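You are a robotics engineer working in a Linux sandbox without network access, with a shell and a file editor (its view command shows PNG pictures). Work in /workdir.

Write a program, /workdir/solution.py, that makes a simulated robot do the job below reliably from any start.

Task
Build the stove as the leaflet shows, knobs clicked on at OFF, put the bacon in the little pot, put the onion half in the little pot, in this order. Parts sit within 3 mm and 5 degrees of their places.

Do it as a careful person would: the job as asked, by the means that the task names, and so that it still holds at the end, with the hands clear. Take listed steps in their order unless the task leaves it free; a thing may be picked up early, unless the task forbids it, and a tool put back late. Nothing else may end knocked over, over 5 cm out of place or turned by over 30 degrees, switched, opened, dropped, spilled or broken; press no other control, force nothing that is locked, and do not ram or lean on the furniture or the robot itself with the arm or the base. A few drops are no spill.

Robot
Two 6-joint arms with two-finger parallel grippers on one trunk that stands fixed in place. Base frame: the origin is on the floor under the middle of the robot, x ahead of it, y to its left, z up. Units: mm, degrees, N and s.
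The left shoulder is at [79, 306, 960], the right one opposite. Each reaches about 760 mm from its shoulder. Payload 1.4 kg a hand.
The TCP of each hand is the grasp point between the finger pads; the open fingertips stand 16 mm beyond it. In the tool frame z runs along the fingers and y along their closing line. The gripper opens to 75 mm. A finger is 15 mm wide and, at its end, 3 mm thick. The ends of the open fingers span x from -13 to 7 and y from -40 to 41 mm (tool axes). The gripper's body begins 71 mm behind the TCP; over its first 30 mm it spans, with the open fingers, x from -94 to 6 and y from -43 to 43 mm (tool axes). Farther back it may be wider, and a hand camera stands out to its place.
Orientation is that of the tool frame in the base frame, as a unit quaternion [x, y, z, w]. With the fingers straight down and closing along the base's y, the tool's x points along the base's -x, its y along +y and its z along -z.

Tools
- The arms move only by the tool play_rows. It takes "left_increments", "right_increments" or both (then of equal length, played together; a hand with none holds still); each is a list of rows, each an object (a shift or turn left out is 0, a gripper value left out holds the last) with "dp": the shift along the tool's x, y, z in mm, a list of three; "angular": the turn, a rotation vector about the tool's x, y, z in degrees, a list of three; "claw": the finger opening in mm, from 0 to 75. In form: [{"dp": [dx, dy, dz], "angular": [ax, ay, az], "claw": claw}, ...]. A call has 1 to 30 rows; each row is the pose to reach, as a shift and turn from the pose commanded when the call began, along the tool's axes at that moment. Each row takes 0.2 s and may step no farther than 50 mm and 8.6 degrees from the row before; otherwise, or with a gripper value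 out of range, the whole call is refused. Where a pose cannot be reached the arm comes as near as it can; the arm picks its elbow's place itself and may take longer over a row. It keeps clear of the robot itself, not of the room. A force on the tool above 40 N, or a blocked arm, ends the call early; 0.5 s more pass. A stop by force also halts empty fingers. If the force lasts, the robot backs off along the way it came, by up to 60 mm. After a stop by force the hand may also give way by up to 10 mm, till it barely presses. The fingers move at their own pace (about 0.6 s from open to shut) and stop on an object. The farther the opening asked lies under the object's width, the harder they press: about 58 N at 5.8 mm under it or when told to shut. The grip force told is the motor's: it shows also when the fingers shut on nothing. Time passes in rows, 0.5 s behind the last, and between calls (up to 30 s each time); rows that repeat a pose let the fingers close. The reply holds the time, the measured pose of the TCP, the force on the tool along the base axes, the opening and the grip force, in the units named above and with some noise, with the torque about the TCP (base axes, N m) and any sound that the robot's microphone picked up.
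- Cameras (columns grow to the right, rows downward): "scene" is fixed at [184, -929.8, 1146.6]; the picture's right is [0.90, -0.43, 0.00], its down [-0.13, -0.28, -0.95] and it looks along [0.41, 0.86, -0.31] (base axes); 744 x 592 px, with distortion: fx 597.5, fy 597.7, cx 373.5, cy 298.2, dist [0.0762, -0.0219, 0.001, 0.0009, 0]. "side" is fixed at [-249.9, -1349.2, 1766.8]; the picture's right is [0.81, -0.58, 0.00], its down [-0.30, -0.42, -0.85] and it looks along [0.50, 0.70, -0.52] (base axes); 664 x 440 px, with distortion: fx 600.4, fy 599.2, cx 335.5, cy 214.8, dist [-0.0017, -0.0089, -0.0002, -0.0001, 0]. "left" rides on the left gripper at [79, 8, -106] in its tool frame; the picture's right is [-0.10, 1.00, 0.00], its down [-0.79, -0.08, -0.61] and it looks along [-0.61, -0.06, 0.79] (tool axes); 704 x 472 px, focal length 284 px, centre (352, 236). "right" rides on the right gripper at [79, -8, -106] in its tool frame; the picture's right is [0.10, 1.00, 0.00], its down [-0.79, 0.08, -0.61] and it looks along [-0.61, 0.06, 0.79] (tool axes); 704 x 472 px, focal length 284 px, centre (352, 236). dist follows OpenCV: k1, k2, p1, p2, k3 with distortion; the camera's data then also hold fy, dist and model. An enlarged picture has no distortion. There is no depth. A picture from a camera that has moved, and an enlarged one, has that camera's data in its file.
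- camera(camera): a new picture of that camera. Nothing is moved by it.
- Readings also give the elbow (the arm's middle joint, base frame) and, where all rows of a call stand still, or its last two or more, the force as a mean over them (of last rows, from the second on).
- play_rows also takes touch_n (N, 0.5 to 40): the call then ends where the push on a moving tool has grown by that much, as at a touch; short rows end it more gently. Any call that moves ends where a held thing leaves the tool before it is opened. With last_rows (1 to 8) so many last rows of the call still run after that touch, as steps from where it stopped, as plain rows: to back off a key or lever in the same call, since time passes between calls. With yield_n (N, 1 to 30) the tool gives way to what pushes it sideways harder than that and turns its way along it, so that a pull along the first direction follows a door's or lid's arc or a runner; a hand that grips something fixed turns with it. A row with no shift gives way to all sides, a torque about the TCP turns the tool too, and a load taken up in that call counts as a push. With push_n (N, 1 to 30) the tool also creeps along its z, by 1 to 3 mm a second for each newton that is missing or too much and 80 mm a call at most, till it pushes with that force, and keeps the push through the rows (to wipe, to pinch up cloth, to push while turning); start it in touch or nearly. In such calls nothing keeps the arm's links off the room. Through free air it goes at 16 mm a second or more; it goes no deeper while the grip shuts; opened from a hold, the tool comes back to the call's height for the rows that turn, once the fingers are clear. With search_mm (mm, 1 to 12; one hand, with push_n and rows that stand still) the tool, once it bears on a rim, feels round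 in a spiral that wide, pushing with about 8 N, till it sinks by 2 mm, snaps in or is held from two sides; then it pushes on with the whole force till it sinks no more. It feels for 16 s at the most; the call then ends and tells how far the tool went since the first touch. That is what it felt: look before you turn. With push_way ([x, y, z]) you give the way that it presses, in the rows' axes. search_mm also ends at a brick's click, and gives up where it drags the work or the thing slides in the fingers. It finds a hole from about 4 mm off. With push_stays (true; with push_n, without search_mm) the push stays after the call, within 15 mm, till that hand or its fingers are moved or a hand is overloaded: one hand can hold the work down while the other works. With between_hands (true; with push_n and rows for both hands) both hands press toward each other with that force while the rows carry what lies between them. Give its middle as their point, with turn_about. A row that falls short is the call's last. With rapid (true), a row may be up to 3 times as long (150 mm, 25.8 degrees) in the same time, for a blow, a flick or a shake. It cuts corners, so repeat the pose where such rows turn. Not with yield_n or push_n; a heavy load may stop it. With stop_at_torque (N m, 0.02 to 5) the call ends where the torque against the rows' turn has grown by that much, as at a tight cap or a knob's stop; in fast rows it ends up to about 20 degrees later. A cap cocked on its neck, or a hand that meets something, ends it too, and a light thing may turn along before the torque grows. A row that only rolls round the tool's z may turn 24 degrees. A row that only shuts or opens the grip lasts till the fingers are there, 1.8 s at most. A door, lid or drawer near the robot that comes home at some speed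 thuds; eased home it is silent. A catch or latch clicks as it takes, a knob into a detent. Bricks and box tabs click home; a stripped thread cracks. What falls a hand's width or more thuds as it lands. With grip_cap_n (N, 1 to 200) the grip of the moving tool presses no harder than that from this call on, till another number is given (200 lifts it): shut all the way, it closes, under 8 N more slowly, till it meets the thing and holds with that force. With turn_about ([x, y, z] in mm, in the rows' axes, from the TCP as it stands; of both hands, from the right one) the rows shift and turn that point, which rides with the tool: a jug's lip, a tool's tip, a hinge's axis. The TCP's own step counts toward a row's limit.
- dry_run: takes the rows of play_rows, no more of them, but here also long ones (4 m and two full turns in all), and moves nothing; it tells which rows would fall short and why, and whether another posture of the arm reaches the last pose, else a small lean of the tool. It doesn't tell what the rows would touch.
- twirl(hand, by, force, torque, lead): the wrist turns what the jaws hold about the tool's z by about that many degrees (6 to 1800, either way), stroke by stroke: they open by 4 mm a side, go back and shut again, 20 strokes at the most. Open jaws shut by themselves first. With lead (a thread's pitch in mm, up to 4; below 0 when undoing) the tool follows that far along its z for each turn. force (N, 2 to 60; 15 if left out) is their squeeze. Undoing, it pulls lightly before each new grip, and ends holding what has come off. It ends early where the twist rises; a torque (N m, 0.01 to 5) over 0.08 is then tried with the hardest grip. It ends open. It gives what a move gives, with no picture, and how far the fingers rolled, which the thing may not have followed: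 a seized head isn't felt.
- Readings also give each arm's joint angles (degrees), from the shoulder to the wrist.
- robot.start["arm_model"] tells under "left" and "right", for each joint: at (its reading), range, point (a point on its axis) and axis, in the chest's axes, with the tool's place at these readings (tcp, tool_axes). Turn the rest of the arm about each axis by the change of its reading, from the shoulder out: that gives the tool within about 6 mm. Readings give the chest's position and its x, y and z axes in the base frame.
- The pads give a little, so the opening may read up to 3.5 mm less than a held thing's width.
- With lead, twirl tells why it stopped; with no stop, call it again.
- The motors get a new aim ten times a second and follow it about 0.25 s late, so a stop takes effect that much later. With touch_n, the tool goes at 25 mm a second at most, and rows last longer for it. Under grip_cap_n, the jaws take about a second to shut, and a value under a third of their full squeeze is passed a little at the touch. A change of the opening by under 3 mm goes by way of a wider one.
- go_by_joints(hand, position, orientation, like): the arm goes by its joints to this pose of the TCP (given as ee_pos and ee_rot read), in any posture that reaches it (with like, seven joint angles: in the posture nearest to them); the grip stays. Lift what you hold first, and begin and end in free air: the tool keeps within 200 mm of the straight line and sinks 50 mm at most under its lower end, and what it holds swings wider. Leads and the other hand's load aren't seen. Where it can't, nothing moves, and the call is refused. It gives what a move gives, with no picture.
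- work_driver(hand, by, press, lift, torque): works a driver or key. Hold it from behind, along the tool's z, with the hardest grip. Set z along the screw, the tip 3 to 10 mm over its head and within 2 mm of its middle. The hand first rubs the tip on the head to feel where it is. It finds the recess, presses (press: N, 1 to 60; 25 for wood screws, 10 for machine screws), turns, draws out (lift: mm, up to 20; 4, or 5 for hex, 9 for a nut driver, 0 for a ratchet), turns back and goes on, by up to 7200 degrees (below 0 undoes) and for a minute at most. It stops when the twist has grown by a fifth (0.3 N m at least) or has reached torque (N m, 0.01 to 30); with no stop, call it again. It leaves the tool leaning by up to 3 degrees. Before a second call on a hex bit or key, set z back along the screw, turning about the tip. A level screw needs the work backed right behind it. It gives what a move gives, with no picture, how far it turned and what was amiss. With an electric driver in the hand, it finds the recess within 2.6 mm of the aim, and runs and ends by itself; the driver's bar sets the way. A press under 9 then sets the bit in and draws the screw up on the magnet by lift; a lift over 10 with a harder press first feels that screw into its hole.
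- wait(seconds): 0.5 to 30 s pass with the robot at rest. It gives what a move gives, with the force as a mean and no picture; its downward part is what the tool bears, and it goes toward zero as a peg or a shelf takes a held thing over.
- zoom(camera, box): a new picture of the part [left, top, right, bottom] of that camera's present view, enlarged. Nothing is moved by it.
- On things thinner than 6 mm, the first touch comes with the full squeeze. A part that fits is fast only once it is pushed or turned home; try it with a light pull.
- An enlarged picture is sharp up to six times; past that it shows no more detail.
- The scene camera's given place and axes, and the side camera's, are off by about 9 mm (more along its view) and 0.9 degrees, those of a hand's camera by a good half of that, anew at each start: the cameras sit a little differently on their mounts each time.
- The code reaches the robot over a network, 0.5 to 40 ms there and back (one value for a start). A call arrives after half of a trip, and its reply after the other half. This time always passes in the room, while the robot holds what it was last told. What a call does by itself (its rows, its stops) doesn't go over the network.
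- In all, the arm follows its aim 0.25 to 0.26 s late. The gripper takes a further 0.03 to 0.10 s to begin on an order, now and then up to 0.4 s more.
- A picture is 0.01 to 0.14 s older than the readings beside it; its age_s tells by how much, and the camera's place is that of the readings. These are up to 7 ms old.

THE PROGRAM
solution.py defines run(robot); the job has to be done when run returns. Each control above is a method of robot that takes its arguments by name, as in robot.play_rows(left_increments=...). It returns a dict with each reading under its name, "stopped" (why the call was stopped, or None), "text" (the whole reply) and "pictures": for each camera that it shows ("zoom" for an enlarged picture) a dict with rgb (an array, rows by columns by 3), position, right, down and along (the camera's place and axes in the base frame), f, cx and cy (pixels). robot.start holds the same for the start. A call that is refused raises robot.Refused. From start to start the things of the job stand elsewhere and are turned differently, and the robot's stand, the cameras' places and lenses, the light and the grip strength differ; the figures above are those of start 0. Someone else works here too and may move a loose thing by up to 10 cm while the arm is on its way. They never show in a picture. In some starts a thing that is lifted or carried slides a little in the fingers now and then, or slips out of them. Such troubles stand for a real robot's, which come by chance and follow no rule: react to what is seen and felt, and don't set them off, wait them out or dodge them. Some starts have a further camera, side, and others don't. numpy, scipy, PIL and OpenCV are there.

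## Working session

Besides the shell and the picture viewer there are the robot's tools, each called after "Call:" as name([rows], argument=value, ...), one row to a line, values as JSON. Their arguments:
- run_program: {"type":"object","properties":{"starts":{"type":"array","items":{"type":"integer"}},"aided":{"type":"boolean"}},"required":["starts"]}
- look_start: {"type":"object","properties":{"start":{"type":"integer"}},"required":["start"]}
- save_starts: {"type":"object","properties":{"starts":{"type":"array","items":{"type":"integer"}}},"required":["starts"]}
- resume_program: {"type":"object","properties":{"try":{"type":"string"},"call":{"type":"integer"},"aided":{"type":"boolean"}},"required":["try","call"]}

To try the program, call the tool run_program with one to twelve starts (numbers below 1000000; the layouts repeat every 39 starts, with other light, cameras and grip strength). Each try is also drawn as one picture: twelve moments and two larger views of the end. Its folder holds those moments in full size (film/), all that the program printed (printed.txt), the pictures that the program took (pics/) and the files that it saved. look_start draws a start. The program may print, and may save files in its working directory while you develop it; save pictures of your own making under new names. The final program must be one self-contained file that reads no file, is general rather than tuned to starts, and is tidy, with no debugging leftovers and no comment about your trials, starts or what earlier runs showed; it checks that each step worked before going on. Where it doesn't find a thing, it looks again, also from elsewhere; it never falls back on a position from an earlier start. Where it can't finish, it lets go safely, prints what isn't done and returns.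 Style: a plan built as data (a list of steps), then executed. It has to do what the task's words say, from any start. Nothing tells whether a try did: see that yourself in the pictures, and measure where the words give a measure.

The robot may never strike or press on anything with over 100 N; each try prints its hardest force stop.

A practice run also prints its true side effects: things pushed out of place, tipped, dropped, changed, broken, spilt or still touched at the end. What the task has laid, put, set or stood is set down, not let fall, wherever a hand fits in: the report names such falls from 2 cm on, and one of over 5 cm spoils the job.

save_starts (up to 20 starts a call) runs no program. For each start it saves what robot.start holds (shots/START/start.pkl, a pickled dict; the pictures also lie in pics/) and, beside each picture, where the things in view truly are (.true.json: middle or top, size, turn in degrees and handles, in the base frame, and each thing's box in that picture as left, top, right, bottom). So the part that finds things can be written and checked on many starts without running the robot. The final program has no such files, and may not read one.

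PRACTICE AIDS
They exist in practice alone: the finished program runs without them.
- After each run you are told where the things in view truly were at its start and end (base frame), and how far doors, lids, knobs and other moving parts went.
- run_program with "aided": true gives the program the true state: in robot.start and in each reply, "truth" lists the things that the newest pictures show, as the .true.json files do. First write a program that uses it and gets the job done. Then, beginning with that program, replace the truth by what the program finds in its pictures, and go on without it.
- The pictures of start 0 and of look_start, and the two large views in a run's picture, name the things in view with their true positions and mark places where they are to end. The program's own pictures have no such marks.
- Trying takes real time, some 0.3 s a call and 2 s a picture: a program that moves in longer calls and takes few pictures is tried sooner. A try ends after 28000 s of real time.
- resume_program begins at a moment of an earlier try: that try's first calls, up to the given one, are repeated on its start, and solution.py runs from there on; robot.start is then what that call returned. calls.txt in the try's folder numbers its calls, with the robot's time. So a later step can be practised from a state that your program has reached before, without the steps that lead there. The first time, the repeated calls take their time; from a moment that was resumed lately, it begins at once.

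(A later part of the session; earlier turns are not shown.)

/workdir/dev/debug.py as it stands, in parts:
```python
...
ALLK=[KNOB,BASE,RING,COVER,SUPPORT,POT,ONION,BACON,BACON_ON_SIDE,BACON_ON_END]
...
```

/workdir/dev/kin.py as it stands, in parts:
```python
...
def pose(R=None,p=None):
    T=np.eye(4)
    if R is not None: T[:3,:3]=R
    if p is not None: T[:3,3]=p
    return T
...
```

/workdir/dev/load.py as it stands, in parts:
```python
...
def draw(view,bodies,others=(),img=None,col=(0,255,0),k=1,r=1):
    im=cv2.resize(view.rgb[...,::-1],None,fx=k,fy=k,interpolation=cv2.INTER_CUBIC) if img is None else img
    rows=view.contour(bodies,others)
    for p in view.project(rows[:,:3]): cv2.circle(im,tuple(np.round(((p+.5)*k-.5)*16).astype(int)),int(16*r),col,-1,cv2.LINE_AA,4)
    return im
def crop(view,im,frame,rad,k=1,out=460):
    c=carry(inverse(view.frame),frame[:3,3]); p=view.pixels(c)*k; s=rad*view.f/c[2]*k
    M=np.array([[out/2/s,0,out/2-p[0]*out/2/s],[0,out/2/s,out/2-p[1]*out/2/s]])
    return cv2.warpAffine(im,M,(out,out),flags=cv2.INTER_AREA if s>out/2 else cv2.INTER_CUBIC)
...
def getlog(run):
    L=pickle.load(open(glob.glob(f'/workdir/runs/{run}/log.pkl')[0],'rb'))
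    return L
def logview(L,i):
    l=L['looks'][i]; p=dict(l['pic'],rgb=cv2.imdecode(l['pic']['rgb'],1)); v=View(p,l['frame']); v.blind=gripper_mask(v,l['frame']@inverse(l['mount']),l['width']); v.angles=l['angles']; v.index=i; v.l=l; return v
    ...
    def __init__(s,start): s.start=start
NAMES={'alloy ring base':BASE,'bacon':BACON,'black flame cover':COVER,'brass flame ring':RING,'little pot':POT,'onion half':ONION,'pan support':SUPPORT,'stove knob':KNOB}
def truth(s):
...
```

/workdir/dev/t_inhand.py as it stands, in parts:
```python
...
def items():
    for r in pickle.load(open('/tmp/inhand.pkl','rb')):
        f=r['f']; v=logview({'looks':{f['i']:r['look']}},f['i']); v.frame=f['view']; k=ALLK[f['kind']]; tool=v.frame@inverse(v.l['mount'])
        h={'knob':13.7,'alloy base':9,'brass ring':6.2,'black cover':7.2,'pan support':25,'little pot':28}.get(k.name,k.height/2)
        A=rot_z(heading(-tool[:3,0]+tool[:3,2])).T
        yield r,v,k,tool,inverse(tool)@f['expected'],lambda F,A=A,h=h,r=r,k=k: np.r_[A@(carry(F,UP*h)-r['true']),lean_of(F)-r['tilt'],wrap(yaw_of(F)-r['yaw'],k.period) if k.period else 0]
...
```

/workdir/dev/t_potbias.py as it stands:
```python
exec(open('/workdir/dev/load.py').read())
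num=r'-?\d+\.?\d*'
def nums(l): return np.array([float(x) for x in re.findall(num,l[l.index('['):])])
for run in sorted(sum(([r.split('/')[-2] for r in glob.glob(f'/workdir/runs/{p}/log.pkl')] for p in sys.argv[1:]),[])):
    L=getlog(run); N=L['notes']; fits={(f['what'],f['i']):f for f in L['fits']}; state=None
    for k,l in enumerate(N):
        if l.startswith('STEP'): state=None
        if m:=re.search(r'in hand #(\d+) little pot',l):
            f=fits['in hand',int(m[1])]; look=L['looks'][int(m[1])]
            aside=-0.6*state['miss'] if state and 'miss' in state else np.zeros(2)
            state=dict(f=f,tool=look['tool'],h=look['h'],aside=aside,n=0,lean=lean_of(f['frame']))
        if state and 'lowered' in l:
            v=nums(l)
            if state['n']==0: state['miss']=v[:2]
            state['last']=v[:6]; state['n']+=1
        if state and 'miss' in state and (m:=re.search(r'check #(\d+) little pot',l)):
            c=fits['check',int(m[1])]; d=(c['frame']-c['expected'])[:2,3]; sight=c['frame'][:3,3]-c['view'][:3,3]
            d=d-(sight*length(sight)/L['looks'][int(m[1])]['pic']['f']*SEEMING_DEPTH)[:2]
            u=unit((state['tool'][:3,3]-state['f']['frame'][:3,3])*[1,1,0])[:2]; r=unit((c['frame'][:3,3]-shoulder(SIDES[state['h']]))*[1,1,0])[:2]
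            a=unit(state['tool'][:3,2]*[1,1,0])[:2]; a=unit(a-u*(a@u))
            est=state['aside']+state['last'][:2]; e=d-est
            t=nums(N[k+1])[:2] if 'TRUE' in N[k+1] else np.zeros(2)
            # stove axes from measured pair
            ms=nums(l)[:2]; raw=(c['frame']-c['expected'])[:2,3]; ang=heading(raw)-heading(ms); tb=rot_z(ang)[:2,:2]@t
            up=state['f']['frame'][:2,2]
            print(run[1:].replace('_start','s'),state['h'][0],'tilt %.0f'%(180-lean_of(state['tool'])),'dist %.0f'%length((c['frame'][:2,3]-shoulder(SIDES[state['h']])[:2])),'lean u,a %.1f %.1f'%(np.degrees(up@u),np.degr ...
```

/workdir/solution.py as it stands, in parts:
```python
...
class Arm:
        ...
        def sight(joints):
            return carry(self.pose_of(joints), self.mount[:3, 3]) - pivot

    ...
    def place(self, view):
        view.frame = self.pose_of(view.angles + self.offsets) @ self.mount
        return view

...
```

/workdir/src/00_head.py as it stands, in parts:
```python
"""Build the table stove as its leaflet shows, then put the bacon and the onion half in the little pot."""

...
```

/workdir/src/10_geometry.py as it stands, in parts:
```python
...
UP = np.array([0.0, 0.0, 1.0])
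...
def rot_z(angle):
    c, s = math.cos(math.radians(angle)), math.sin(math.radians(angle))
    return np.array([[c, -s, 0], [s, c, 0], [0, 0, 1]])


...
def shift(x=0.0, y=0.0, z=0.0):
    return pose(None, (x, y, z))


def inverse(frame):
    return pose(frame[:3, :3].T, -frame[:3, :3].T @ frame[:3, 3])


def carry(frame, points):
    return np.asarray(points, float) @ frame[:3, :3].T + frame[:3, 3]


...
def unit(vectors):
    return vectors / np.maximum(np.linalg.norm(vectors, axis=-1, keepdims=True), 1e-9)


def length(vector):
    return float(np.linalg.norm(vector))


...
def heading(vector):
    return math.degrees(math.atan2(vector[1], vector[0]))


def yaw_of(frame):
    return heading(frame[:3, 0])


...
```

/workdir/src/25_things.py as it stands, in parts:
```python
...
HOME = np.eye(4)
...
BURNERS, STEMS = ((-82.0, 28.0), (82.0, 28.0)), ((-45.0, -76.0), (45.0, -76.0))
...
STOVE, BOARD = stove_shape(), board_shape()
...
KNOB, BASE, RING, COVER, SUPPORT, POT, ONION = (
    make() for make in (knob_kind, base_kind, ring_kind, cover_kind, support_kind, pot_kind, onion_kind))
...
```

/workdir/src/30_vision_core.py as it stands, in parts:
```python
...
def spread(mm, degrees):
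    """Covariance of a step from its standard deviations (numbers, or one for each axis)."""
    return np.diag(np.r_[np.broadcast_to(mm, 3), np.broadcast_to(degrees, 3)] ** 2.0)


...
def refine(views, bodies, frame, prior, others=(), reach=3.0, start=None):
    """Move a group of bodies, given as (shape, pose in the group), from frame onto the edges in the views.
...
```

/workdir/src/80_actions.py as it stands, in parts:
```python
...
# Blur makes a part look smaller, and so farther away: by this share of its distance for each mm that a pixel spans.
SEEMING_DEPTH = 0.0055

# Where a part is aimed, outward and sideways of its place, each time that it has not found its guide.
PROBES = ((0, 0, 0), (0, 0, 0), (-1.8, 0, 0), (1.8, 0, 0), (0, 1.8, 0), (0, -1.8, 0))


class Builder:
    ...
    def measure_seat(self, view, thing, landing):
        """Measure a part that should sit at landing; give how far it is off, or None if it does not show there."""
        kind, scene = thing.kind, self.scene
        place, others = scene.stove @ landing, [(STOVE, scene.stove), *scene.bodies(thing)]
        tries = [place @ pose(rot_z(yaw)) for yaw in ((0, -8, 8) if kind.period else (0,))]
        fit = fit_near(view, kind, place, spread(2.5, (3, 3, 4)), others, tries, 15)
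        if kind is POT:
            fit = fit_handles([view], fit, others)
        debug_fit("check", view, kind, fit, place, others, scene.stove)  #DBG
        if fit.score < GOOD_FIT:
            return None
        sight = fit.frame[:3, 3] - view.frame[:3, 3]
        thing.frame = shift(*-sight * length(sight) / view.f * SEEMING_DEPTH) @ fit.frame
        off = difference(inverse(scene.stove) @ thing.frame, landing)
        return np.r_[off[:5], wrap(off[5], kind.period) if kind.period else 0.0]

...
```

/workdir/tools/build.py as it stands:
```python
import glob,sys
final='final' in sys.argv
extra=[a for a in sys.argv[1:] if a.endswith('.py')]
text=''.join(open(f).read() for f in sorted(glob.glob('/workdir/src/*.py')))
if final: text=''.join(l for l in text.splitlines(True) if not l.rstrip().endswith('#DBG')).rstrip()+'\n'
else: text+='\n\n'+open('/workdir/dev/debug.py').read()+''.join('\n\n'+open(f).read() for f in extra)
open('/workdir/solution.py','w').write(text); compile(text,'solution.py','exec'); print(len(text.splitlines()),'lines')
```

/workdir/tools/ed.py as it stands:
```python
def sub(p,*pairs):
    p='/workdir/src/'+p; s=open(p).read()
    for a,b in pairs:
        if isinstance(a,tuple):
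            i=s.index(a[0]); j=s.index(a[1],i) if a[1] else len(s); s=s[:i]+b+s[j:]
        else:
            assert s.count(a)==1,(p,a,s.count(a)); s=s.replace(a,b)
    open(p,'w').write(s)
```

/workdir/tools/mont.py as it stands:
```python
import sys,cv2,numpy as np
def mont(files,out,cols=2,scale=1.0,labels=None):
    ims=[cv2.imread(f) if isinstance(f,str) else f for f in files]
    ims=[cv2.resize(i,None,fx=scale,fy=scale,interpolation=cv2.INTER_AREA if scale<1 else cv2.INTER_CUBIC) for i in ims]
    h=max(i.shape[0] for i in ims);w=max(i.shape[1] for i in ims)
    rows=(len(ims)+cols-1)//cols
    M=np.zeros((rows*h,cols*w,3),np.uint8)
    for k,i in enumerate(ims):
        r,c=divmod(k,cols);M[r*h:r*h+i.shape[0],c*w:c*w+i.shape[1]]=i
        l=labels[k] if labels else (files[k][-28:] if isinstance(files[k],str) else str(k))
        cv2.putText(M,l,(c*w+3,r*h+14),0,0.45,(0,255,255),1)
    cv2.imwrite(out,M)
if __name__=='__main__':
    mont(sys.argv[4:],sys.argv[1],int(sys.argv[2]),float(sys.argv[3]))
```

```bash
cd /workdir; cat src/30_vision_core.py
```

```text
# ---------------------------------------------------------------- fitting shapes to pictures

class View:
    """A picture with its camera. frame is the camera's pose: x right, y down, z along the view."""

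    def __init__(self, picture, frame=None, blind=None):
        self.rgb = np.ascontiguousarray(picture["rgb"])
        self.f, self.centre = picture["f"], np.array([picture["cx"], picture["cy"]])
        if picture.get("dist") is not None:
            lens = np.array([[self.f, 0, picture["cx"]], [0, picture.get("fy", self.f), picture["cy"]], [0, 0, 1]])
            ideal = np.array([[self.f, 0, picture["cx"]], [0, self.f, picture["cy"]], [0, 0, 1]])
            self.rgb = cv2.undistort(self.rgb, lens, np.asarray(picture["dist"], float), None, ideal)
        self.frame = camera_frame(picture) if frame is None else frame
        self.size = np.array(self.rgb.shape[1::-1])
        self.blind = np.zeros(self.rgb.shape[:2], np.uint8) if blind is None else blind
        self.tones = np.log(self.rgb.astype(np.float32) + DARKNESS) @ TONE_AXES
        self.blurred, self.colours = {}, None

    def pixels(self, points):
        """Pixels of points that are given in the camera's own axes."""
        return points[..., :2] / np.maximum(points[..., 2:], 1.0) * self.f + self.centre - HALF_PIXEL

    def project(self, points):
        return self.pixels(carry(inverse(self.frame), points))

    def rays(self, pixels):
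        flat = (np.asarray(pixels, float) - self.centre + HALF_PIXEL) / self.f
        return np.concatenate([flat, np.ones_like(flat[..., :1])], -1) @ self.frame[:3, :3].T

    def on_level(self, pixels, height):
        rays = self.rays(pixels)
        return self.frame[:3, 3] + rays * (height - self.frame[2, 3]) / np.minimum(rays[..., 2:], -1e-3)

    def shows(self, pixels, margin=2):
        inside = ((pixels >= margin) & (pixels <= self.size - 1 - margin)).all(-1)
        whole = np.clip(np.round(pixels), 0, self.size - 1).astype(int)
        return inside & (self.blind[whole[..., 1], whole[..., 0]] == 0)

    def smooth(self, sigma):
        sigma = round(2 * sigma) / 2
        if sigma not in self.blurred:
            self.blurred[sigma] = cv2.GaussianBlur(self.rgb.astype(np.float32) + DARKNESS, (0, 0), max(sigma, 0.5))
        return self.blurred[sigma]

    def contour(self, bodies, others=()):
        """The visible edges of bodies, a list of (shape, pose), in the base frame."""
        eye, rows = self.frame[:3, 3], []
        for i, (shape, frame) in enumerate(bodies):
            part = shape.contour(carry(inverse(frame), eye))
            part[:, :9] = (part[:, :9].reshape(-1, 3) @ frame[:3, :3].T).reshape(-1, 9)
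            part[:, :3] += frame[:3, 3]
            local = carry(inverse(self.frame), part[:, :3])
            part = part[(local[:, 2] > 20) & self.shows(self.pixels(local))]
            for other, place in [*bodies[:i], *bodies[i + 1:], *others]:
                back = inverse(place)
                part = part[~other.hides(carry(back, part[:, :3]), carry(back, eye))]
            rows.append(part)
        return np.vstack(rows)

    def edge_geometry(self, rows):
        """For contour rows: pixels, unit normals there, and pixels along the normal for each mm of shift."""
        local = carry(inverse(self.frame), rows[:, :3])
        sheet = np.cross(local, rows[:, 3:6] @ self.frame[:3, :3])
        sheet /= np.maximum(np.linalg.norm(sheet[:, :2], axis=1, keepdims=True), 1e-9)
        rate = (sheet * self.f / local[:, 2:]) @ self.frame[:3, :3].T
        flip = np.where((rate * rows[:, 6:9]).sum(1, keepdims=True) < 0, -1.0, 1.0)
        return self.pixels(local), sheet[:, :2] * flip, rate * flip

    def edge_strength(self, pixels, normals, step, count):
        """How much the picture changes across the normals, at count steps to either side."""
        line = pixels[:, None] + normals[:, None] * step * np.arange(-count - 1, count + 2)[:, None]
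        aside = normals[:, None, ::-1] * [1, -1] * step * 1.5
        image = self.smooth(0.7 * step)
        samples = [cv2.remap(image, (line + k * aside).astype(np.float32), None, cv2.INTER_LINEAR,
                             borderMode=cv2.BORDER_REPLICATE) for k in (-1, 0, 1)]
        mean = sum(samples) / 3
        level = 0.75 * maximum_filter(mean, (1, 9, 1))[:, 1:-1]
        across = np.linalg.norm((mean[:, 2:] - mean[:, :-2]) / level @ TONE_AXES, axis=2)
        along = np.linalg.norm((samples[2] - samples[0])[:, 1:-1] / level @ TONE_AXES, axis=2) / 1.5
        return np.maximum(across - along, 0) * self.shows(line[:, 1:-1], 1)

    def edge_peaks(self, pixels, normals, step, count):
        """Offsets (px) of the edges near each sample, and how far each is to be believed (0 to 1)."""
        g = self.edge_strength(pixels, normals, step, count + 2)
        left, mid, right = g[:, 1:-3], g[:, 2:-2], g[:, 3:-1]
        peak = (mid > left) & (mid >= right) & (left > 0) & (right > 0)
        fine = np.clip(0.5 * (left - right) / np.minimum(left - 2 * mid + right, -1e-6), -0.5, 0.5)
        sharp = np.maximum(mid - 0.6 * np.minimum(g[:, :-4], g[:, 4:]), 0)
        belief = peak * sharp ** 2 / (sharp ** 2 + FAINT_EDGE ** 2) * (0.6 + 0.4 * np.minimum(sharp / 0.4, 1))
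        return (np.arange(-count, count + 1) + fine) * step, belief


TONE_AXES = np.array([[0.58, 1.2, 0.7], [0.58, 0.0, -1.4], [0.58, -1.2, 0.7]], np.float32)
DARKNESS, FAINT_EDGE = 14, 0.045
HALF_PIXEL = 0.5


def camera_frame(picture):
    axes = np.array([picture["right"], picture["down"], picture["along"]]).T
    return pose(Rotation.from_matrix(axes).as_matrix(), picture["position"])


def spread(mm, degrees):
    """Covariance of a step from its standard deviations (numbers, or one for each axis)."""
    return np.diag(np.r_[np.broadcast_to(mm, 3), np.broadcast_to(degrees, 3)] ** 2.0)


Fit = namedtuple("Fit", "frame score count covariance")


def refine(views, bodies, frame, prior, others=(), reach=3.0, start=None):
    """Move a group of bodies, given as (shape, pose in the group), from frame onto the edges in the views.

    prior is the covariance of the step from frame; reach (mm) is how far off the edges may lie.
    """
    current = frame if start is None else start
    stiffness = np.linalg.inv(prior)
    widths = [reach * 0.5 ** k for k in range(8) if reach * 0.5 ** k > 0.3] + [0.25]
    for width in widths:
        placed = [(shape, current @ inner) for shape, inner in bodies]
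        found = []
        for view in views:
            rows = view.contour(placed, others)
            if len(rows) < 8:
                continue
            pixels, normals, rate = view.edge_geometry(rows)
            scale = np.median(np.linalg.norm(rate, axis=1))
            sigma = max(width * scale, 0.7)
            step = max(1.0, min(sigma / 2, 0.5 * scale))
            offsets, belief = view.edge_peaks(pixels, normals, step, int(3 * sigma / step) + 2)
            jacobian = np.c_[rate, np.radians(np.cross(rows[:, :3] - current[:3, 3], rate))]
            found.append((jacobian / sigma, offsets / sigma, belief, rows[:, 9]))
        if not found:
            return Fit(frame, 0.0, 0, prior)
        gone, step = difference(current, frame), np.zeros(6)
        for _ in range(6):
            normal, pull, matched = stiffness.copy(), -stiffness @ gone, 0.0
            for jacobian, offsets, belief, weights in found:
                near = belief * np.exp(-0.5 * (offsets - (jacobian @ step)[:, None]) ** 2)
                total = near.sum(1)
                trust = weights * total / (total + 0.25) * SAMPLE_WORTH
                normal += (jacobian.T * trust) @ jacobian
                pull += jacobian.T @ (trust * (near * offsets).sum(1) / (total + 1e-9))
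                matched += weights @ near.max(1)
            step = np.linalg.solve(normal, pull)
        current = nudged(current, step)
    count = sum(weights.sum() for *_, weights in found)
    return Fit(current, matched / max(count, 40), count, np.linalg.inv(normal))


SAMPLE_WORTH = 0.5


def edge_field(tones):
    """For each pixel, a vector at twice the angle of the edge there; it is 1 long at a clear edge."""
    gx, gy = (cv2.Sobel(cv2.GaussianBlur(tones, (0, 0), 0.6), cv2.CV_32F, *d, scale=0.25) for d in ((1, 0), (0, 1)))
    xx, yy, xy = (gx * gx).sum(2), (gy * gy).sum(2), (gx * gy).sum(2)
    return np.dstack([xx - yy, 2 * xy]) / (xx + yy + 0.15 ** 2)[..., None]


def slide(view, bodies, frames, reach, others=(), grain=1.0, keep=3):
    """Try each of the frames at all shifts across the view within reach (mm); give the best as (score, frame)."""
    middle = carry(inverse(view.frame), frames[0][:3, 3])
    scale = view.f / max(middle[2], 40.0)
    cell = max(1.0, grain * scale)
    size = np.round(view.size / cell).astype(int)
    seen = cv2.resize((view.blind == 0).astype(np.float32), tuple(size), interpolation=cv2.INTER_AREA) > 0.99
    field = edge_field(cv2.resize(view.tones, tuple(size), interpolation=cv2.INTER_AREA)) * seen[..., None]
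    far = int(reach * scale / cell) + 1
    field = cv2.copyMakeBorder(field.astype(np.float32), far, far, far, far, cv2.BORDER_CONSTANT)
    windows = np.lib.stride_tricks.sliding_window_view(field, (2 * far + 1, 2 * far + 1), (0, 1))
    grid = np.mgrid[-far:far + 1, -far:far + 1]
    penalty = 0.06 * (grid ** 2).sum(0) / far ** 2
    results = []
    for frame in frames:
        rows = view.contour([(shape, frame @ inner) for shape, inner in bodies], others)
        if len(rows) < 8:
            continue
        pixels, normals, _ = view.edge_geometry(rows)
        col, row = np.clip((pixels + 0.5) * size / view.size, 0, size - 1).astype(int).T
        wanted = np.c_[normals[:, 0] ** 2 - normals[:, 1] ** 2, 2 * normals[:, 0] * normals[:, 1]] * rows[:, 9:]
        scores = np.tensordot(wanted.astype(np.float32), windows[row, col], 2) / (rows[:, 9].sum() + 10) - penalty
        tops = np.argwhere(scores >= cv2.dilate(scores, np.ones((5, 5))))
        for top in sorted(tops, key=lambda t: -scores[tuple(t)])[:keep]:
            local = carry(inverse(view.frame), frame[:3, 3])
            moved = local + np.r_[(top[::-1] - far) * cell * local[2] / view.f, 0]
            results.append((scores[tuple(top)], pose(frame[:3, :3], carry(view.frame, moved))))
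    return sorted(results, key=lambda result: -result[0])[:keep]
```

```bash
cd /workdir; export OMP_NUM_THREADS=1 OPENBLAS_NUM_THREADS=1; cat > dev/t_potchk.py <<'E'
exec(open('/workdir/dev/load.py').read())
SH=[k.shape for k in ALLK]+[STOVE,BOARD]
def true_stove(T):
    st=[t for t in T if t['name']=='table stove'][0]; x=np.r_[st['centre'][:2],st['yaw']].astype(float); S=pose(rot_z(x[2]),(*x[:2],792))
    A=[[1/.3,0,0],[0,1/.3,0],[0,0,1/.3]]; b=[0,0,0]
    for t in T:
        if t['name'] in('alloy ring base','stove knob','pan support','brass flame ring') and 'centre' in t:
            seats=STEMS if 'knob' in t['name'] else BURNERS; sd={'s':.35,'a':.5,'p':.7,'b':.7}[t['name'][0]]
            p=min((carry(S,(*s,0))[:2] for s in seats),key=lambda p:length(p-t['centre'][:2])); d=t['centre'][:2]-p
            if length(d)<3: r=p-x[:2]; A+=[[1/sd,0,-np.radians(r[1])/sd],[0,1/sd,np.radians(r[0])/sd]]; b+=list(d/sd)
    x+=np.linalg.lstsq(np.array(A),np.array(b),rcond=None)[0]
    return pose(rot_z(x[2]),(*x[:2],792))
data=[]
for run in sorted(sum(([r.split('/')[-2] for r in glob.glob(f'/workdir/runs/{p}/log.pkl')] for p in sys.argv[1:]),[])):
    L=getlog(run)
    for f in L['fits']:
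        if f['what']!='check' or ALLK[f['kind']] is not POT or f['score']<.45: continue
        l=L['looks'][f['i']]; T=l['truth']
        if not T: continue
        T=T.get('things',T) if isinstance(T,dict) else T
        S=[fr for j,fr in f['others'] if j==10][0]; ST=true_stove(T)
        t=[t for t in T if t['name']=='little pot' and 'centre' in t][0]
        data.append(dict(run=run,f=f,l=l,S=S,true=carry(inverse(ST),t['centre'])[:2]))
pickle.dump(data,open('/tmp/potchk.pkl','wb'))
rows=[]
for d in data:
    f,S=d['f'],d['S']; eye=f['view'][:3,3]; way=f['frame'][:3,3]-eye
    fr=shift(*-way*length(way)/d['l']['pic']['f']*SEEMING_DEPTH)@f['frame']
    A=rot_z(heading(way)).T[:2,:2]; e=A@(fr[:2,3]-carry(S,(*d['true'],0))[:2]); mid=carry(fr,UP*50); em=A@(mid[:2]-carry(S,(*d['true'],0))[:2])
    rows.append((np.degrees(np.arcsin(-unit(way)[2])),length(way),*e,*em,fr[2,3]-f['expected'][2,3],length(d['true']-BURNERS[1]),d['l']['pic']['f']))
    print(d['run'][1:].replace('_start','s'),f['i'],d['l']['h'][0],np.round(rows[-1],1))
R=np.array(rows); print(R.mean(0),R.std(0))
E
python dev/t_potchk.py '027*' '028*' '029*' | sed 's/  */ /g'
```

```text
27s3 54 l [ 54.5 270.1 -0.2 0. -0.7 -0.4 0.5 0.1 409.7]
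27s3 61 l [ 54.5 269.6 -0.2 0.1 -0.7 -0.3 0.5 0.1 409.7]
27s4 58 l [ 42.4 281.2 0.2 0.1 0.2 -0.1 0.8 0.3 430.8]
27s4 67 l [ 42.4 281.7 0. 0. 0.1 -0.2 0.9 0.3 430.8]
27s7 47 r [ 42. 295.8 -0.1 0.4 -0.1 0.3 0.2 1. 447. ]
27s7 54 l [ 46.3 259.8 -0.9 0.4 -1. 0.4 1. 1. 394.9]
27s8 55 r [ 42.2 275.8 -1.3 -0.1 -1.3 -0.2 0.9 2.8 426.7]
27s8 56 r [ 40.4 291.6 -1. -0.1 -0.9 -0.5 1.1 2.8 448. ]
27s8 57 r [ 39.7 291.5 -1. -0.1 -0.9 0. 0.8 2.8 455.2]
27s8 60 l [ 62.2 263.9 -0.6 0. -1.1 -0.2 0.5 1.3 401.1]
27s8 61 l [ 58.9 271.6 -1.7 1.1 -1.8 -0.1 1.4 1.3 417.2]
27s8 68 r [ 42.5 278.8 -0.9 0.9 -1. 0.8 0.7 1.3 426.1]
27s9 51 r [ 45.7 267.6 -0.2 0.4 -0.2 0.5 0.1 5. 407.8]
27s9 52 r [ 42.9 282.6 -0.9 -0.2 -0.6 -0.1 0.8 5. 432.2]
27s9 55 l [ 53.6 272.4 -0.4 -0.5 -0.5 -1. 0.7 2.8 415.4]
27s9 56 l [ 50.9 286.3 -0.9 -0.2 -0.9 -0.6 0.8 2.8 440.1]
27s9 59 l [ 53.2 275. -0.6 -0.5 -0.7 -0.9 0.6 0.9 415.4]
27s9 66 r [ 46.1 270.2 -0.2 -0.2 -0.3 -0.2 0.1 0.9 410.3]
28s0 59 r [ 34.3 322.7 0.9 -0.1 1.1 -0.1 1. 1.9 480.2]
28s0 60 r [ 34.5 366.8 1.6 0.2 1.7 0.1 0.7 1.9 547.5]
28s0 61 r [ 35.2 365.5 -0.2 -0. 0.1 -0. 1.3 1.9 551.3]
28s10 49 r [ 42.5 279.4 -0.2 0.7 -0. 0.8 0.4 1.4 419.8]
28s10 58 l [ 60.7 281.6 -1. 0.1 -1.5 0.2 0.5 1.4 431.6]
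28s10 59 l [ 56.9 293.7 -0.6 0.8 -1.3 0.6 0.7 1.4 452.6]
28s12 57 r [ 46. 276.4 -0.7 0.3 -0.6 0.3 0.6 1.7 424.3]
28s12 58 r [ 43.7 294.3 -0.8 0. -0.6 0.1 0.9 1.7 454.2]
28s12 59 r [ 43.4 292.9 -1.7 0.2 -1.3 0.6 1.6 1.7 455.2]
28s12 63 l [ 51.7 269.9 -0.5 0.7 -0.7 0.2 1.2 1.9 412.2]
28s12 64 l [ 48.9 284.5 -0.5 0.5 -0.5 0.1 1.1 1.9 436.3]
28s12 73 r [ 45.8 276.5 0.2 0.3 0.1 0.3 0.1 1.9 423.4]
28s12 74 r [ 43.4 292.2 -0.1 0.2 0. 0.2 0.7 1.9 449.6]
28s13 57 r [ 41.2 278.5 -2.2 1.5 -2. 1.8 2.4 3.1 424. ]
28s13 58 r [ 40.4 315.5 -2.1 1.1 -2.2 1.5 2. 3.1 481.5]
28s13 67 l [ 62.5 271.5 -2. 0.1 -1.8 -0. 1.6 3.1 412.2]
28s13 68 l [ 58.6 280.7 -1.6 1.6 -2.3 0.8 1.8 3.1 429.4]
28s13 69 l [ 58.7 281.4 -1.7 -0.9 -1.7 -0.7 1.5 3.1 434.4]
28s13 72 l [ 62.2 272.9 -1.5 0.3 -1.5 0.3 1.5 2.2 414.6]
29s0 58 r [ 35.1 321.6 0.7 -0.1 0.9 -0.2 0.6 2.6 483.7]
29s0 59 r [ 35.2 363. 1.3 -0.1 1.4 -0.3 0.2 2.6 544.5]
29s0 66 r [ 35.2 321.2 1. -0.2 1.2 -0.2 0.5 2.6 481.5]
29s0 67 r [ 35. 363.3 1.3 0.1 1.4 -0.2 0.3 2.6 544.5]
29s11 51 r [ 39.1 287.1 -1. 0.5 -0.7 0.6 1. 2.1 432.2]
29s11 52 r [ 38.3 328.4 -0.9 0.5 -0.5 0.4 0.8 2.1 496.2]
29s11 57 l [ 62. 273.4 -1. 0.1 -1.6 -0.1 0.8 1.6 412. ]
29s11 64 l [ 62.1 270.9 -1.4 -0.3 -1.3 -0.1 1. 1.6 411. ]
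29s14 51 r [ 42.1 270.4 0.4 0.3 0.6 0.3 0.6 1.1 407. ]
29s14 52 r [ 41.5 305.3 0.1 0.6 0.3 0.5 0.8 1.1 462. ]
29s14 61 l [ 46.1 266.8 -0.8 0. -0.7 -0.5 1.1 0.8 407.2]
29s15 49 l [ 57.9 275.2 -0.1 0.1 -0.6 -0.4 0.3 0.9 418.7]
29s15 56 l [ 58. 275. -0.2 -0.1 -0.6 -0.3 0.4 0.9 418. ]
29s17 47 l [ 62.6 274.9 -0.3 0.1 -0.9 -0.4 1.3 2. 414.6]
29s17 48 l [ 58.8 281.4 -0.5 0. -1.2 -0.2 0.5 2. 428.8]
29s17 49 l [ 57.9 283.1 -0.5 0.7 -0.7 -0. 1.5 2. 436.3]
29s17 58 l [ 62.6 272.2 -0.4 0.1 -0.8 -0.5 1.1 2. 411. ]
29s17 59 l [ 58.7 283.5 -0.4 0.1 -1.1 -0.3 0.4 2. 432.2]
29s2 57 l [ 61.9 276.7 -1.1 0.9 -1.9 0. 0.5 2.5 418. ]
29s2 66 l [ 61.9 273.9 -1. 1.2 -2. 0.2 1.1 2.5 416.1]
[ 48.82 288.59 -0.54 0.24 -0.63 0.05 0.85 1.93 439.09] [ 9.4 25.64 0.82 0.48 0.92 0.5 0.49 0.98 37.03]
```

```bash
cd /workdir; export OMP_NUM_THREADS=1 OPENBLAS_NUM_THREADS=1; cat > dev/t_potchk2.py <<'E'
exec(open('/workdir/dev/load.py').read())
SH=[k.shape for k in ALLK]+[STOVE,BOARD]
data=pickle.load(open('/tmp/potchk.pkl','rb')); R=[]
for d in data:
    f,S,l=d['f'],d['S'],d['l']
    v=logview(dict(looks=[dict(l,frame=f['view'])]),0); others=[(SH[j],fr) for j,fr in f['others']]
    true=carry(S,(*d['true'],0))[:2]; way=f['frame'][:3,3]-f['view'][:3,3]; A=rot_z(heading(way)).T[:2,:2]
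    row=[np.degrees(np.arcsin(-unit(way)[2])),length(way),f['frame'][2,3]-f['expected'][2,3],*(A@(f['frame'][:2,3]-true))]
    for sz in (0.02,2.5):
        start=pose(rot_z(yaw_of(f['frame'])),(*f['frame'][:2,3],f['expected'][2,3]))
        g=refine([v],[(POT.shape,HOME)],start,spread((3,3,sz),(.02,.02,2)),others,reach=1.5)
        row+=[*(A@(g.frame[:2,3]-true)),g.frame[2,3]-f['expected'][2,3],g.score]
    R.append(row); d['row']=row
R=np.array(R); print(R.mean(0)); print(R.std(0))
cot=1/np.tan(np.radians(R[:,0]))
for name,col,z in (('free',3,2),('fixed',5,None),('level',9,11)):
    for label,X in (('1',[cot*0+1]),('1,cot',[cot*0+1,cot])) + ((('1,dz*cot',[cot*0+1,R[:,z]*cot]),('1,cot,dz*cot',[cot*0+1,cot,R[:,z]*cot])) if z else ()):
        X=np.array(X).T; c=np.linalg.lstsq(X,R[:,col],rcond=None)[0]; e=R[:,col]-X@c; print(name,label,c,'sd %.2f max %.2f'%(e.std(),abs(e).max()))
by={}
for d in data: by.setdefault((d['run'],d['l']['h']),[]).append(d['row'])
for k,v in by.items(): print(k[0][1:].replace('_start','s'),k[1][0],len(v),re.sub(' +',' ',str(np.mean(v,0).round(1)[[0,2,3,4,5,6,9,10,11]])))
E
python dev/t_potchk2.py
```

```text
[ 48.82 288.59   0.08   0.14   0.24   0.23   0.11  -0.     0.61   0.28   0.1    0.02   0.62]
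[ 9.4  25.64  0.48  0.94  0.48  0.93  0.47  0.    0.04  1.16  0.48  0.45  0.04]
free 1 [0.14] sd 0.94 max 2.56
free 1,cot [-1.63  1.93] sd 0.73 max 2.01
free 1,dz*cot [ 0.23 -1.06] sd 0.79 max 2.34
free 1,cot,dz*cot [-1.63  2.03 -1.13] sd 0.49 max 1.24
fixed 1 [0.23] sd 0.93 max 2.54
fixed 1,cot [-2.2   2.65] sd 0.47 max 1.09
level 1 [0.28] sd 1.16 max 2.59
level 1,cot [-2.66  3.2 ] sd 0.65 max 2.31
level 1,dz*cot [ 0.22 -1.72] sd 0.88 max 2.60
level 1,cot,dz*cot [-2.16  2.62 -1.07] sd 0.47 max 1.09
27s3 l 2 [54.5 -0.3 0.4 0.1 0.1 -0.2 0.2 -0.2 -0.1]
27s4 l 2 [42.4 0.2 0.8 0.1 1.1 -0.1 1.1 -0.1 0. ]
27s7 r 1 [42. -0.5 0.7 0.4 0.1 0.3 0.7 0.3 -0.5]
27s7 l 1 [46.3 0.3 -0.2 0.4 -0.1 0.4 -0.4 0.4 0.4]
27s8 r 4 [41.2 0.2 -0.3 0.2 0. 0.1 -0.2 0. 0.2]
27s8 l 2 [60.5 0.1 -0.7 0.6 -0.6 0.2 -0.6 0.2 0.1]
27s9 r 3 [44.9 -0.4 0.3 -0. -0.1 0. 0.4 0. -0.5]
27s9 l 3 [52.6 -0.1 -0. -0.4 -0.2 -0.7 -0. -0.7 -0.2]
28s0 r 3 [34.7 0.3 1.8 0. 2.5 0. 2.7 0. -0.1]
28s10 r 1 [42.5 -0.3 0.5 0.7 0.3 0.7 1.3 0.9 -0.7]
28s10 l 2 [58.8 -0.3 -0.3 0.4 -0.6 0.4 -0.6 0.4 -0.1]
28s12 r 5 [44.4 0.1 0.1 0.2 0.4 0.3 0.5 0.3 -0.2]
28s12 l 2 [50.3 0.4 0.1 0.6 0.5 0.3 0.1 0.3 0.4]
28s13 r 2 [40.8 1.5 -1.4 1.3 0.6 1.6 -0.9 1.5 1.2]
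28s13 l 4 [60.5 0.8 -1.2 0.3 -0.9 0.2 -1.2 0.1 0.7]
29s0 r 4 [35.1 -0.3 2.1 -0.1 1.8 -0.2 2.6 -0.2 -0.5]
29s11 r 2 [38.7 0.2 -0.1 0.5 0.6 0.4 1.2 0.5 -0.4]
29s11 l 2 [62.1 0. -0.7 -0.1 -0.8 -0.1 -0.8 -0.1 0.1]
29s14 r 2 [41.8 0. 1. 0.4 1.3 0.4 1.6 0.4 -0.2]
29s14 l 1 [46.1 0.4 -0.1 0. 0.4 -0.1 0.2 -0.2 0.2]
29s15 l 2 [57.9 -0.5 0.4 0. -0.2 -0.3 0.1 -0.2 -0.3]
29s17 l 5 [60.1 0.1 0.1 0.2 -0.4 -0.2 -0.6 -0.2 0.5]
29s2 l 2 [61.9 -0.1 -0.6 1. -1.2 0.3 -1.2 0.4 0.1]
```

```bash
cd /workdir; export OMP_NUM_THREADS=1 OPENBLAS_NUM_THREADS=1; cat > dev/t_potchk3.py <<'E'
exec(open('/workdir/dev/load.py').read())
SH=[k.shape for k in ALLK]+[STOVE,BOARD]
data=pickle.load(open('/tmp/potchk.pkl','rb')); ims=[]
for run,i in (('029_start0',59),('029_start2',57)):
    d=[d for d in data if d['run']==run and d['f']['i']==i][0]
    f,S,l=d['f'],d['S'],d['l']
    v=logview(dict(looks=[dict(l,frame=f['view'])]),0); others=[(SH[j],fr) for j,fr in f['others']]
    true=pose(rot_z(yaw_of(f['frame'])),(*carry(S,(*d['true'],0))[:2],f['expected'][2,3]))
    im=draw(v,[(POT.shape,true)],others,k=4,r=1.3); ims.append(crop(v,im,true@shift(z=30),85,4,700))
cv2.imwrite('/workdir/view/f.png',np.hstack(ims))
E
python dev/t_potchk3.py; cat src/20_shapes_core.py | sed -n 1,134p
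```

```text
# ---------------------------------------------------------------- shapes

class Shape:
    """A rigid thing in its own frame: the edges that a camera sees, and the solids that hide them.

    An edge sample is a row of: point, tangent, the normals of its two faces, the radius by which it
    is rounded, and its weight as a crease (an outline has the weight 1).
    """

    def __init__(self, spacing):
        self.spacing = spacing
        self.edges = np.zeros((0, 14))
        self.cones = []
        self.solids = []

    def add_edges(self, *columns):
        count = len(columns[0])
        parts = [np.broadcast_to(c, (count, 3)) for c in columns[:4]]
        parts += [np.full((count, 1), float(c)) for c in columns[4:]]
        self.edges = np.vstack([self.edges, np.hstack(parts)])

    def line(self, a, b, normal, other, radius=0.0, crease=1.0, spacing=None):
        a, b = np.asarray(a, float), np.asarray(b, float)
        count = max(1, round(length(b - a) / (spacing or self.spacing)))
        points = a + (np.arange(count)[:, None] + 0.5) / count * (b - a)
        self.add_edges(points, unit(b - a), normal, other, radius, crease)

    def lathe(self, profile, at=(0, 0, 0), spacing=None):
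        """A solid of revolution. Its profile is a closed loop of (radius, height, crease weight) that runs
        outward along the underside, up the outside and inward over the top."""
        at, spacing = np.asarray(at, float), spacing or self.spacing
        loop = np.array(profile, float)
        along = np.roll(loop[:, :2], -1, 0) - loop[:, :2]
        normals = unit(along[:, ::-1] * [1, -1])
        for i, (radius, height, crease) in enumerate(loop):
            if radius > 0 and crease >= 0:
                count = 4 * max(3, round(radius * math.pi / 2 / spacing))
                angle = (np.arange(count) + 0.5) * 2 * math.pi / count
                out = np.c_[np.cos(angle), np.sin(angle), np.zeros(count)]
                faces = [n[0] * out + n[1] * UP for n in (normals[i - 1], normals[i])]
                self.add_edges(at + radius * out + height * UP, np.cross(UP, out), *faces, 0.0, crease)
            if normals[i, 0] > 0.3 and length(along[i]) > 0.6 * spacing:
                self.cones.append((at, loop[i, :2], along[i], normals[i], round(length(along[i]) / spacing)))
        low, size = loop[:, 1].min(), np.array([loop[:, 0].max(), np.ptp(loop[:, 1])])
        mask = np.zeros((int(size[1] * 4) + 5, int(size[0] * 4) + 3), np.uint8)
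        cv2.fillPoly(mask, [np.round((loop[:, :2] - [0, low - 0.5]) * 4).astype(np.int32)], 1)
        inside = cv2.distanceTransform(mask, cv2.DIST_L2, 3) > 2.2

        def hides(points, eye):
            rays = unit(eye - points)
            middle, reach = at + (low + size[1] / 2) * UP, math.hypot(size[0], size[1] / 2)
            nearest = ((middle - points) * rays).sum(1)
            half = reach ** 2 - ((middle - points) ** 2).sum(1) + nearest ** 2
            hit = np.flatnonzero((half > 0) & (nearest + reach > 0))
            half = np.sqrt(half[hit])
            first, last = np.maximum(nearest[hit] - half, 0.8), np.maximum(nearest[hit] + half, 0.8)
            steps = first[:, None] + (last - first)[:, None] * np.linspace(0, 1, 48) ** 1.3
            probe = points[hit, None] + rays[hit, None] * steps[..., None] - at
            col = np.minimum(np.hypot(probe[..., 0], probe[..., 1]) * 4 + 0.5, mask.shape[1] - 1)
            row = np.clip((probe[..., 2] - low + 0.5) * 4 + 0.5, 0, mask.shape[0] - 1)
            hidden = np.zeros(len(points), bool)
            hidden[hit] = inside[row.astype(int), col.astype(int)].any(1)
            return hidden

        self.solids.append(hides)
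        return self

    def prism(self, outline, low, high, frame=np.eye(4), radius=0.0, crease=1.0, foot=True):
        """A convex outline (counter-clockwise, in the frame's x and y) drawn out from low to high."""
        outline = np.array(outline, float)
        sides = unit((np.roll(outline, -1, 0) - outline)[:, ::-1] * [1, -1])
        before = np.roll(sides, 1, 0)
        core = outline - radius * (sides + before) / (1 + (sides * before).sum(1, keepdims=True))
        rotation = frame[:3, :3]
        normals, axis = np.c_[sides, np.zeros(len(sides))] @ rotation.T, rotation[:, 2]
        bottom, top = (carry(frame, np.c_[core, np.full(len(core), z)]) for z in (low + radius, high - radius))
        for i in range(len(core)):
            self.line(bottom[i], top[i], normals[i - 1], normals[i], radius, crease)
            self.line(top[i - 1], top[i], normals[i - 1], axis, radius, crease)
            if foot:
                self.line(bottom[i - 1], bottom[i], normals[i - 1], -axis, radius, crease)
        planes = np.vstack([normals, axis, -axis])
        offsets = (planes * np.vstack([top, top[0], bottom[0]])).sum(1) + 0.6 * radius - 0.3
        self.solids.append(convex_solid(planes, offsets))
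        return self

    def box(self, x, y, z, **more):
        return self.prism([(x[0], y[0]), (x[1], y[0]), (x[1], y[1]), (x[0], y[1])], *z, **more)

    def hides(self, points, eye):
        hidden = np.zeros(len(points), bool)
        for solid in self.solids:
            hidden |= solid(points, eye)
        return hidden

    def contour(self, eye):
        """Points, tangents and weights of the edges in sight from the eye, and for outlines the way out."""
        e = self.edges
        sight = unit(eye - e[:, :3])
        less, more = np.sort([(e[:, 6:9] * sight).sum(1), (e[:, 9:12] * sight).sum(1)], 0)
        between, across = unit(e[:, 6:9] + e[:, 9:12]), np.cross(e[:, 3:6], sight)
        weights = np.where(less > 0, e[:, 13] * np.minimum(more / 0.55, 1) ** 2, more > 0)
        weights *= np.minimum(1.3 * np.linalg.norm(across, axis=1), 1)
        across = unit(across) * np.sign((across * between).sum(1, keepdims=True))
        outline = less[:, None] <= 0
        points = e[:, :3] + e[:, 12:13] * np.where(outline, across, between)
        rows = [np.c_[points, e[:, 3:6], across * outline, weights]]
        for at, start, along, normal, count in self.cones:
            x, y, z = eye - at
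            cosine = (start[0] - normal[1] * (z - start[1]) / normal[0]) / max(math.hypot(x, y), 1e-6)
            if abs(cosine) < 1:
                steps = start + (np.arange(count)[:, None] + 0.5) / count * along
                for side in (-1, 1):
                    angle = math.atan2(y, x) + side * math.acos(cosine)
                    basis = np.array([[math.cos(angle), math.sin(angle), 0], UP])
                    rest = np.r_[unit(along) @ basis, normal @ basis, 1.0]
                    rows.append(np.c_[at + steps @ basis, np.tile(rest, (count, 1))])
        rows = np.vstack(rows)
        rows = rows[rows[:, 9] > 0]
        return rows[~self.hides(rows[:, :3], eye)]


def convex_solid(planes, offsets):
    """The test whether the solid planes @ p <= offsets lies between points and an eye."""
    def hides(points, eye):
        room = offsets - points @ planes.T
        rate = (eye - points) @ planes.T
        meet = room / np.where(np.abs(rate) < 1e-9, 1e-9, rate)
        enters = np.where(rate < 0, meet, 0.0).max(1).clip(0)
        leaves = np.where(rate >= 0, meet, 1.0).min(1).clip(None, 1)
        return enters < leaves
    return hides
```

View /workdir/view/f.png

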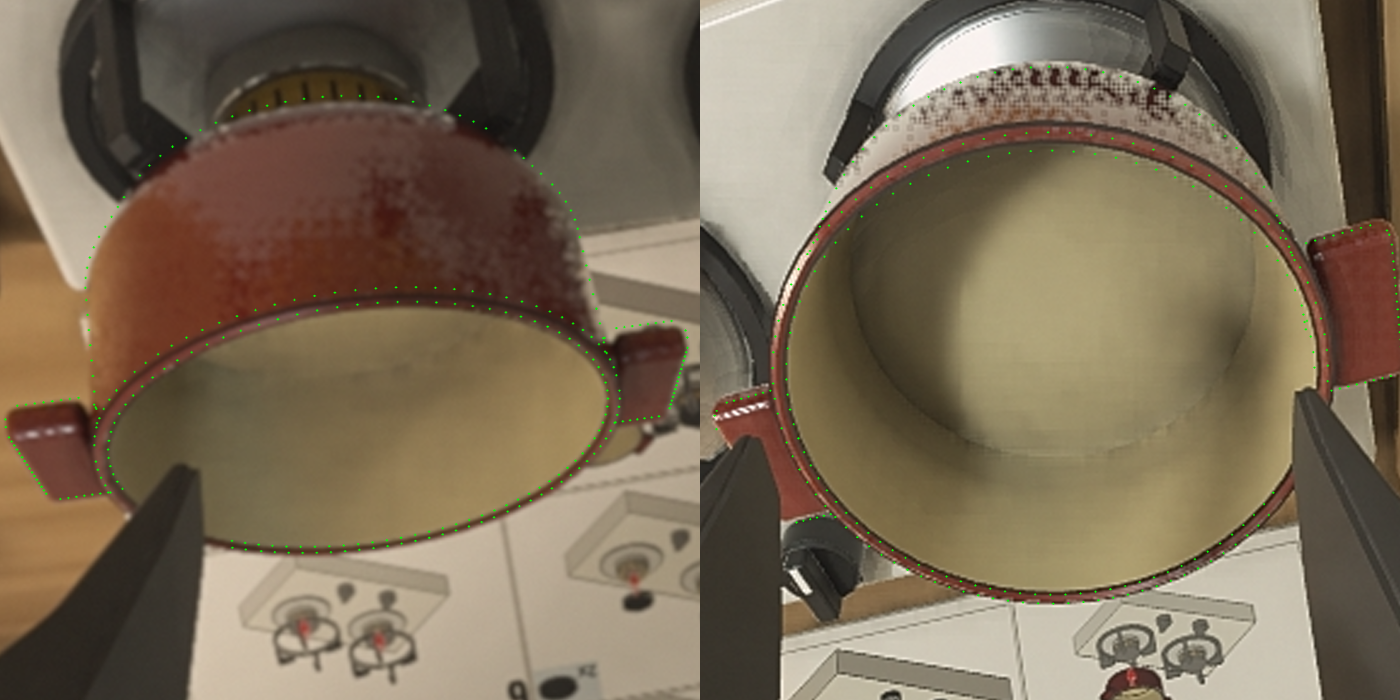

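```bash
cd /workdir/tools; export OMP_NUM_THREADS=1 OPENBLAS_NUM_THREADS=1; python - <<'E'
from ed import sub
sub('80_actions.py',
('''SEEMING_DEPTH = 0.0055
''','''SEEMING_DEPTH = 0.0055

# The pot's rounded rim makes it look so many mm nearer and higher than it is.
POT_SEEMS_NEARER, POT_SEEMS_HIGHER = 1.65, 2.0
'''),
('''        thing.frame = shift(*-sight * length(sight) / view.f * SEEMING_DEPTH) @ fit.frame
''','''        error = sight * length(sight) / view.f * SEEMING_DEPTH
        if kind is POT:
            level, sunk = sight * [1, 1, 0], place[2, 3] + POT_SEEMS_HIGHER - fit.frame[2, 3]
            error = level * sunk / -sight[2] - POT_SEEMS_NEARER * unit(level)
        thing.frame = shift(*-error) @ fit.frame
'''))
E
cd ..; cat > dev/t_potchk4.py <<'E'
exec(open('/workdir/dev/load.py').read())
E=[]
for d in pickle.load(open('/tmp/potchk.pkl','rb')):
    f,S=d['f'],d['S']; sight=f['frame'][:3,3]-f['view'][:3,3]
    level,sunk=sight*[1,1,0],f['expected'][2,3]+POT_SEEMS_HIGHER-f['frame'][2,3]
    p=f['frame'][:3,3]-(level*sunk/-sight[2]-POT_SEEMS_NEARER*unit(level))
    E.append(rot_z(heading(sight)).T[:2,:2]@(p-carry(S,(*d['true'],0)))[:2])
E=np.array(E); print(E.mean(0),E.std(0),np.linalg.norm(E,axis=1).max())
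E
python dev/t_potchk4.py; python tools/build.py final; awk 'length>120{print FILENAME":"FNR": "$0}' solution.py
```

```text
[0.04 0.24] [0.5  0.48] 1.5823160171269754
2107 lines
solution.py:322:     return Kind("alloy base", shape, [Block(HOME, 11, radius=28.5), Block(HOME, 18, radius=16.2)], 28.5, 18, 0, 0.6, FIRM,
solution.py:388:     Block(shift(*at), top, radius=radius) for places, tiers in ((BURNERS, ((55, 5), (10, 19))), (STEMS, ((8, 3), (4, 16))))
solution.py:668:         field = edge_field(cv2.remap(cv2.GaussianBlur(view.tones, (0, 0), 1), np.float32(pixels), None, cv2.INTER_LINEAR))
solution.py:878:             [by_joints, lever(np.eye(3), point - shoulder(arm.side)), lever(tool[:3, :3], point - tool[:3, 3]), by_joints])
solution.py:1031:                           position=tool[:3, 3].tolist(), orientation=Rotation.from_matrix(tool[:3, :3]).as_quat().tolist())
solution.py:1069:             if re.search(rf"row {len(rows)} .*blocked", stopped or "") and self.lead_share(rows[-1], self.motors) < 1.25:
solution.py:1234:         return any(length((place - frame)[:2, 3]) < 0.82 * (other.radius + kind.radius) for other, place in self.things()
solution.py:1378:     """The pot's fit turned to where its handles show clearly; else as it is known to be turned, or with a poor score."""
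```

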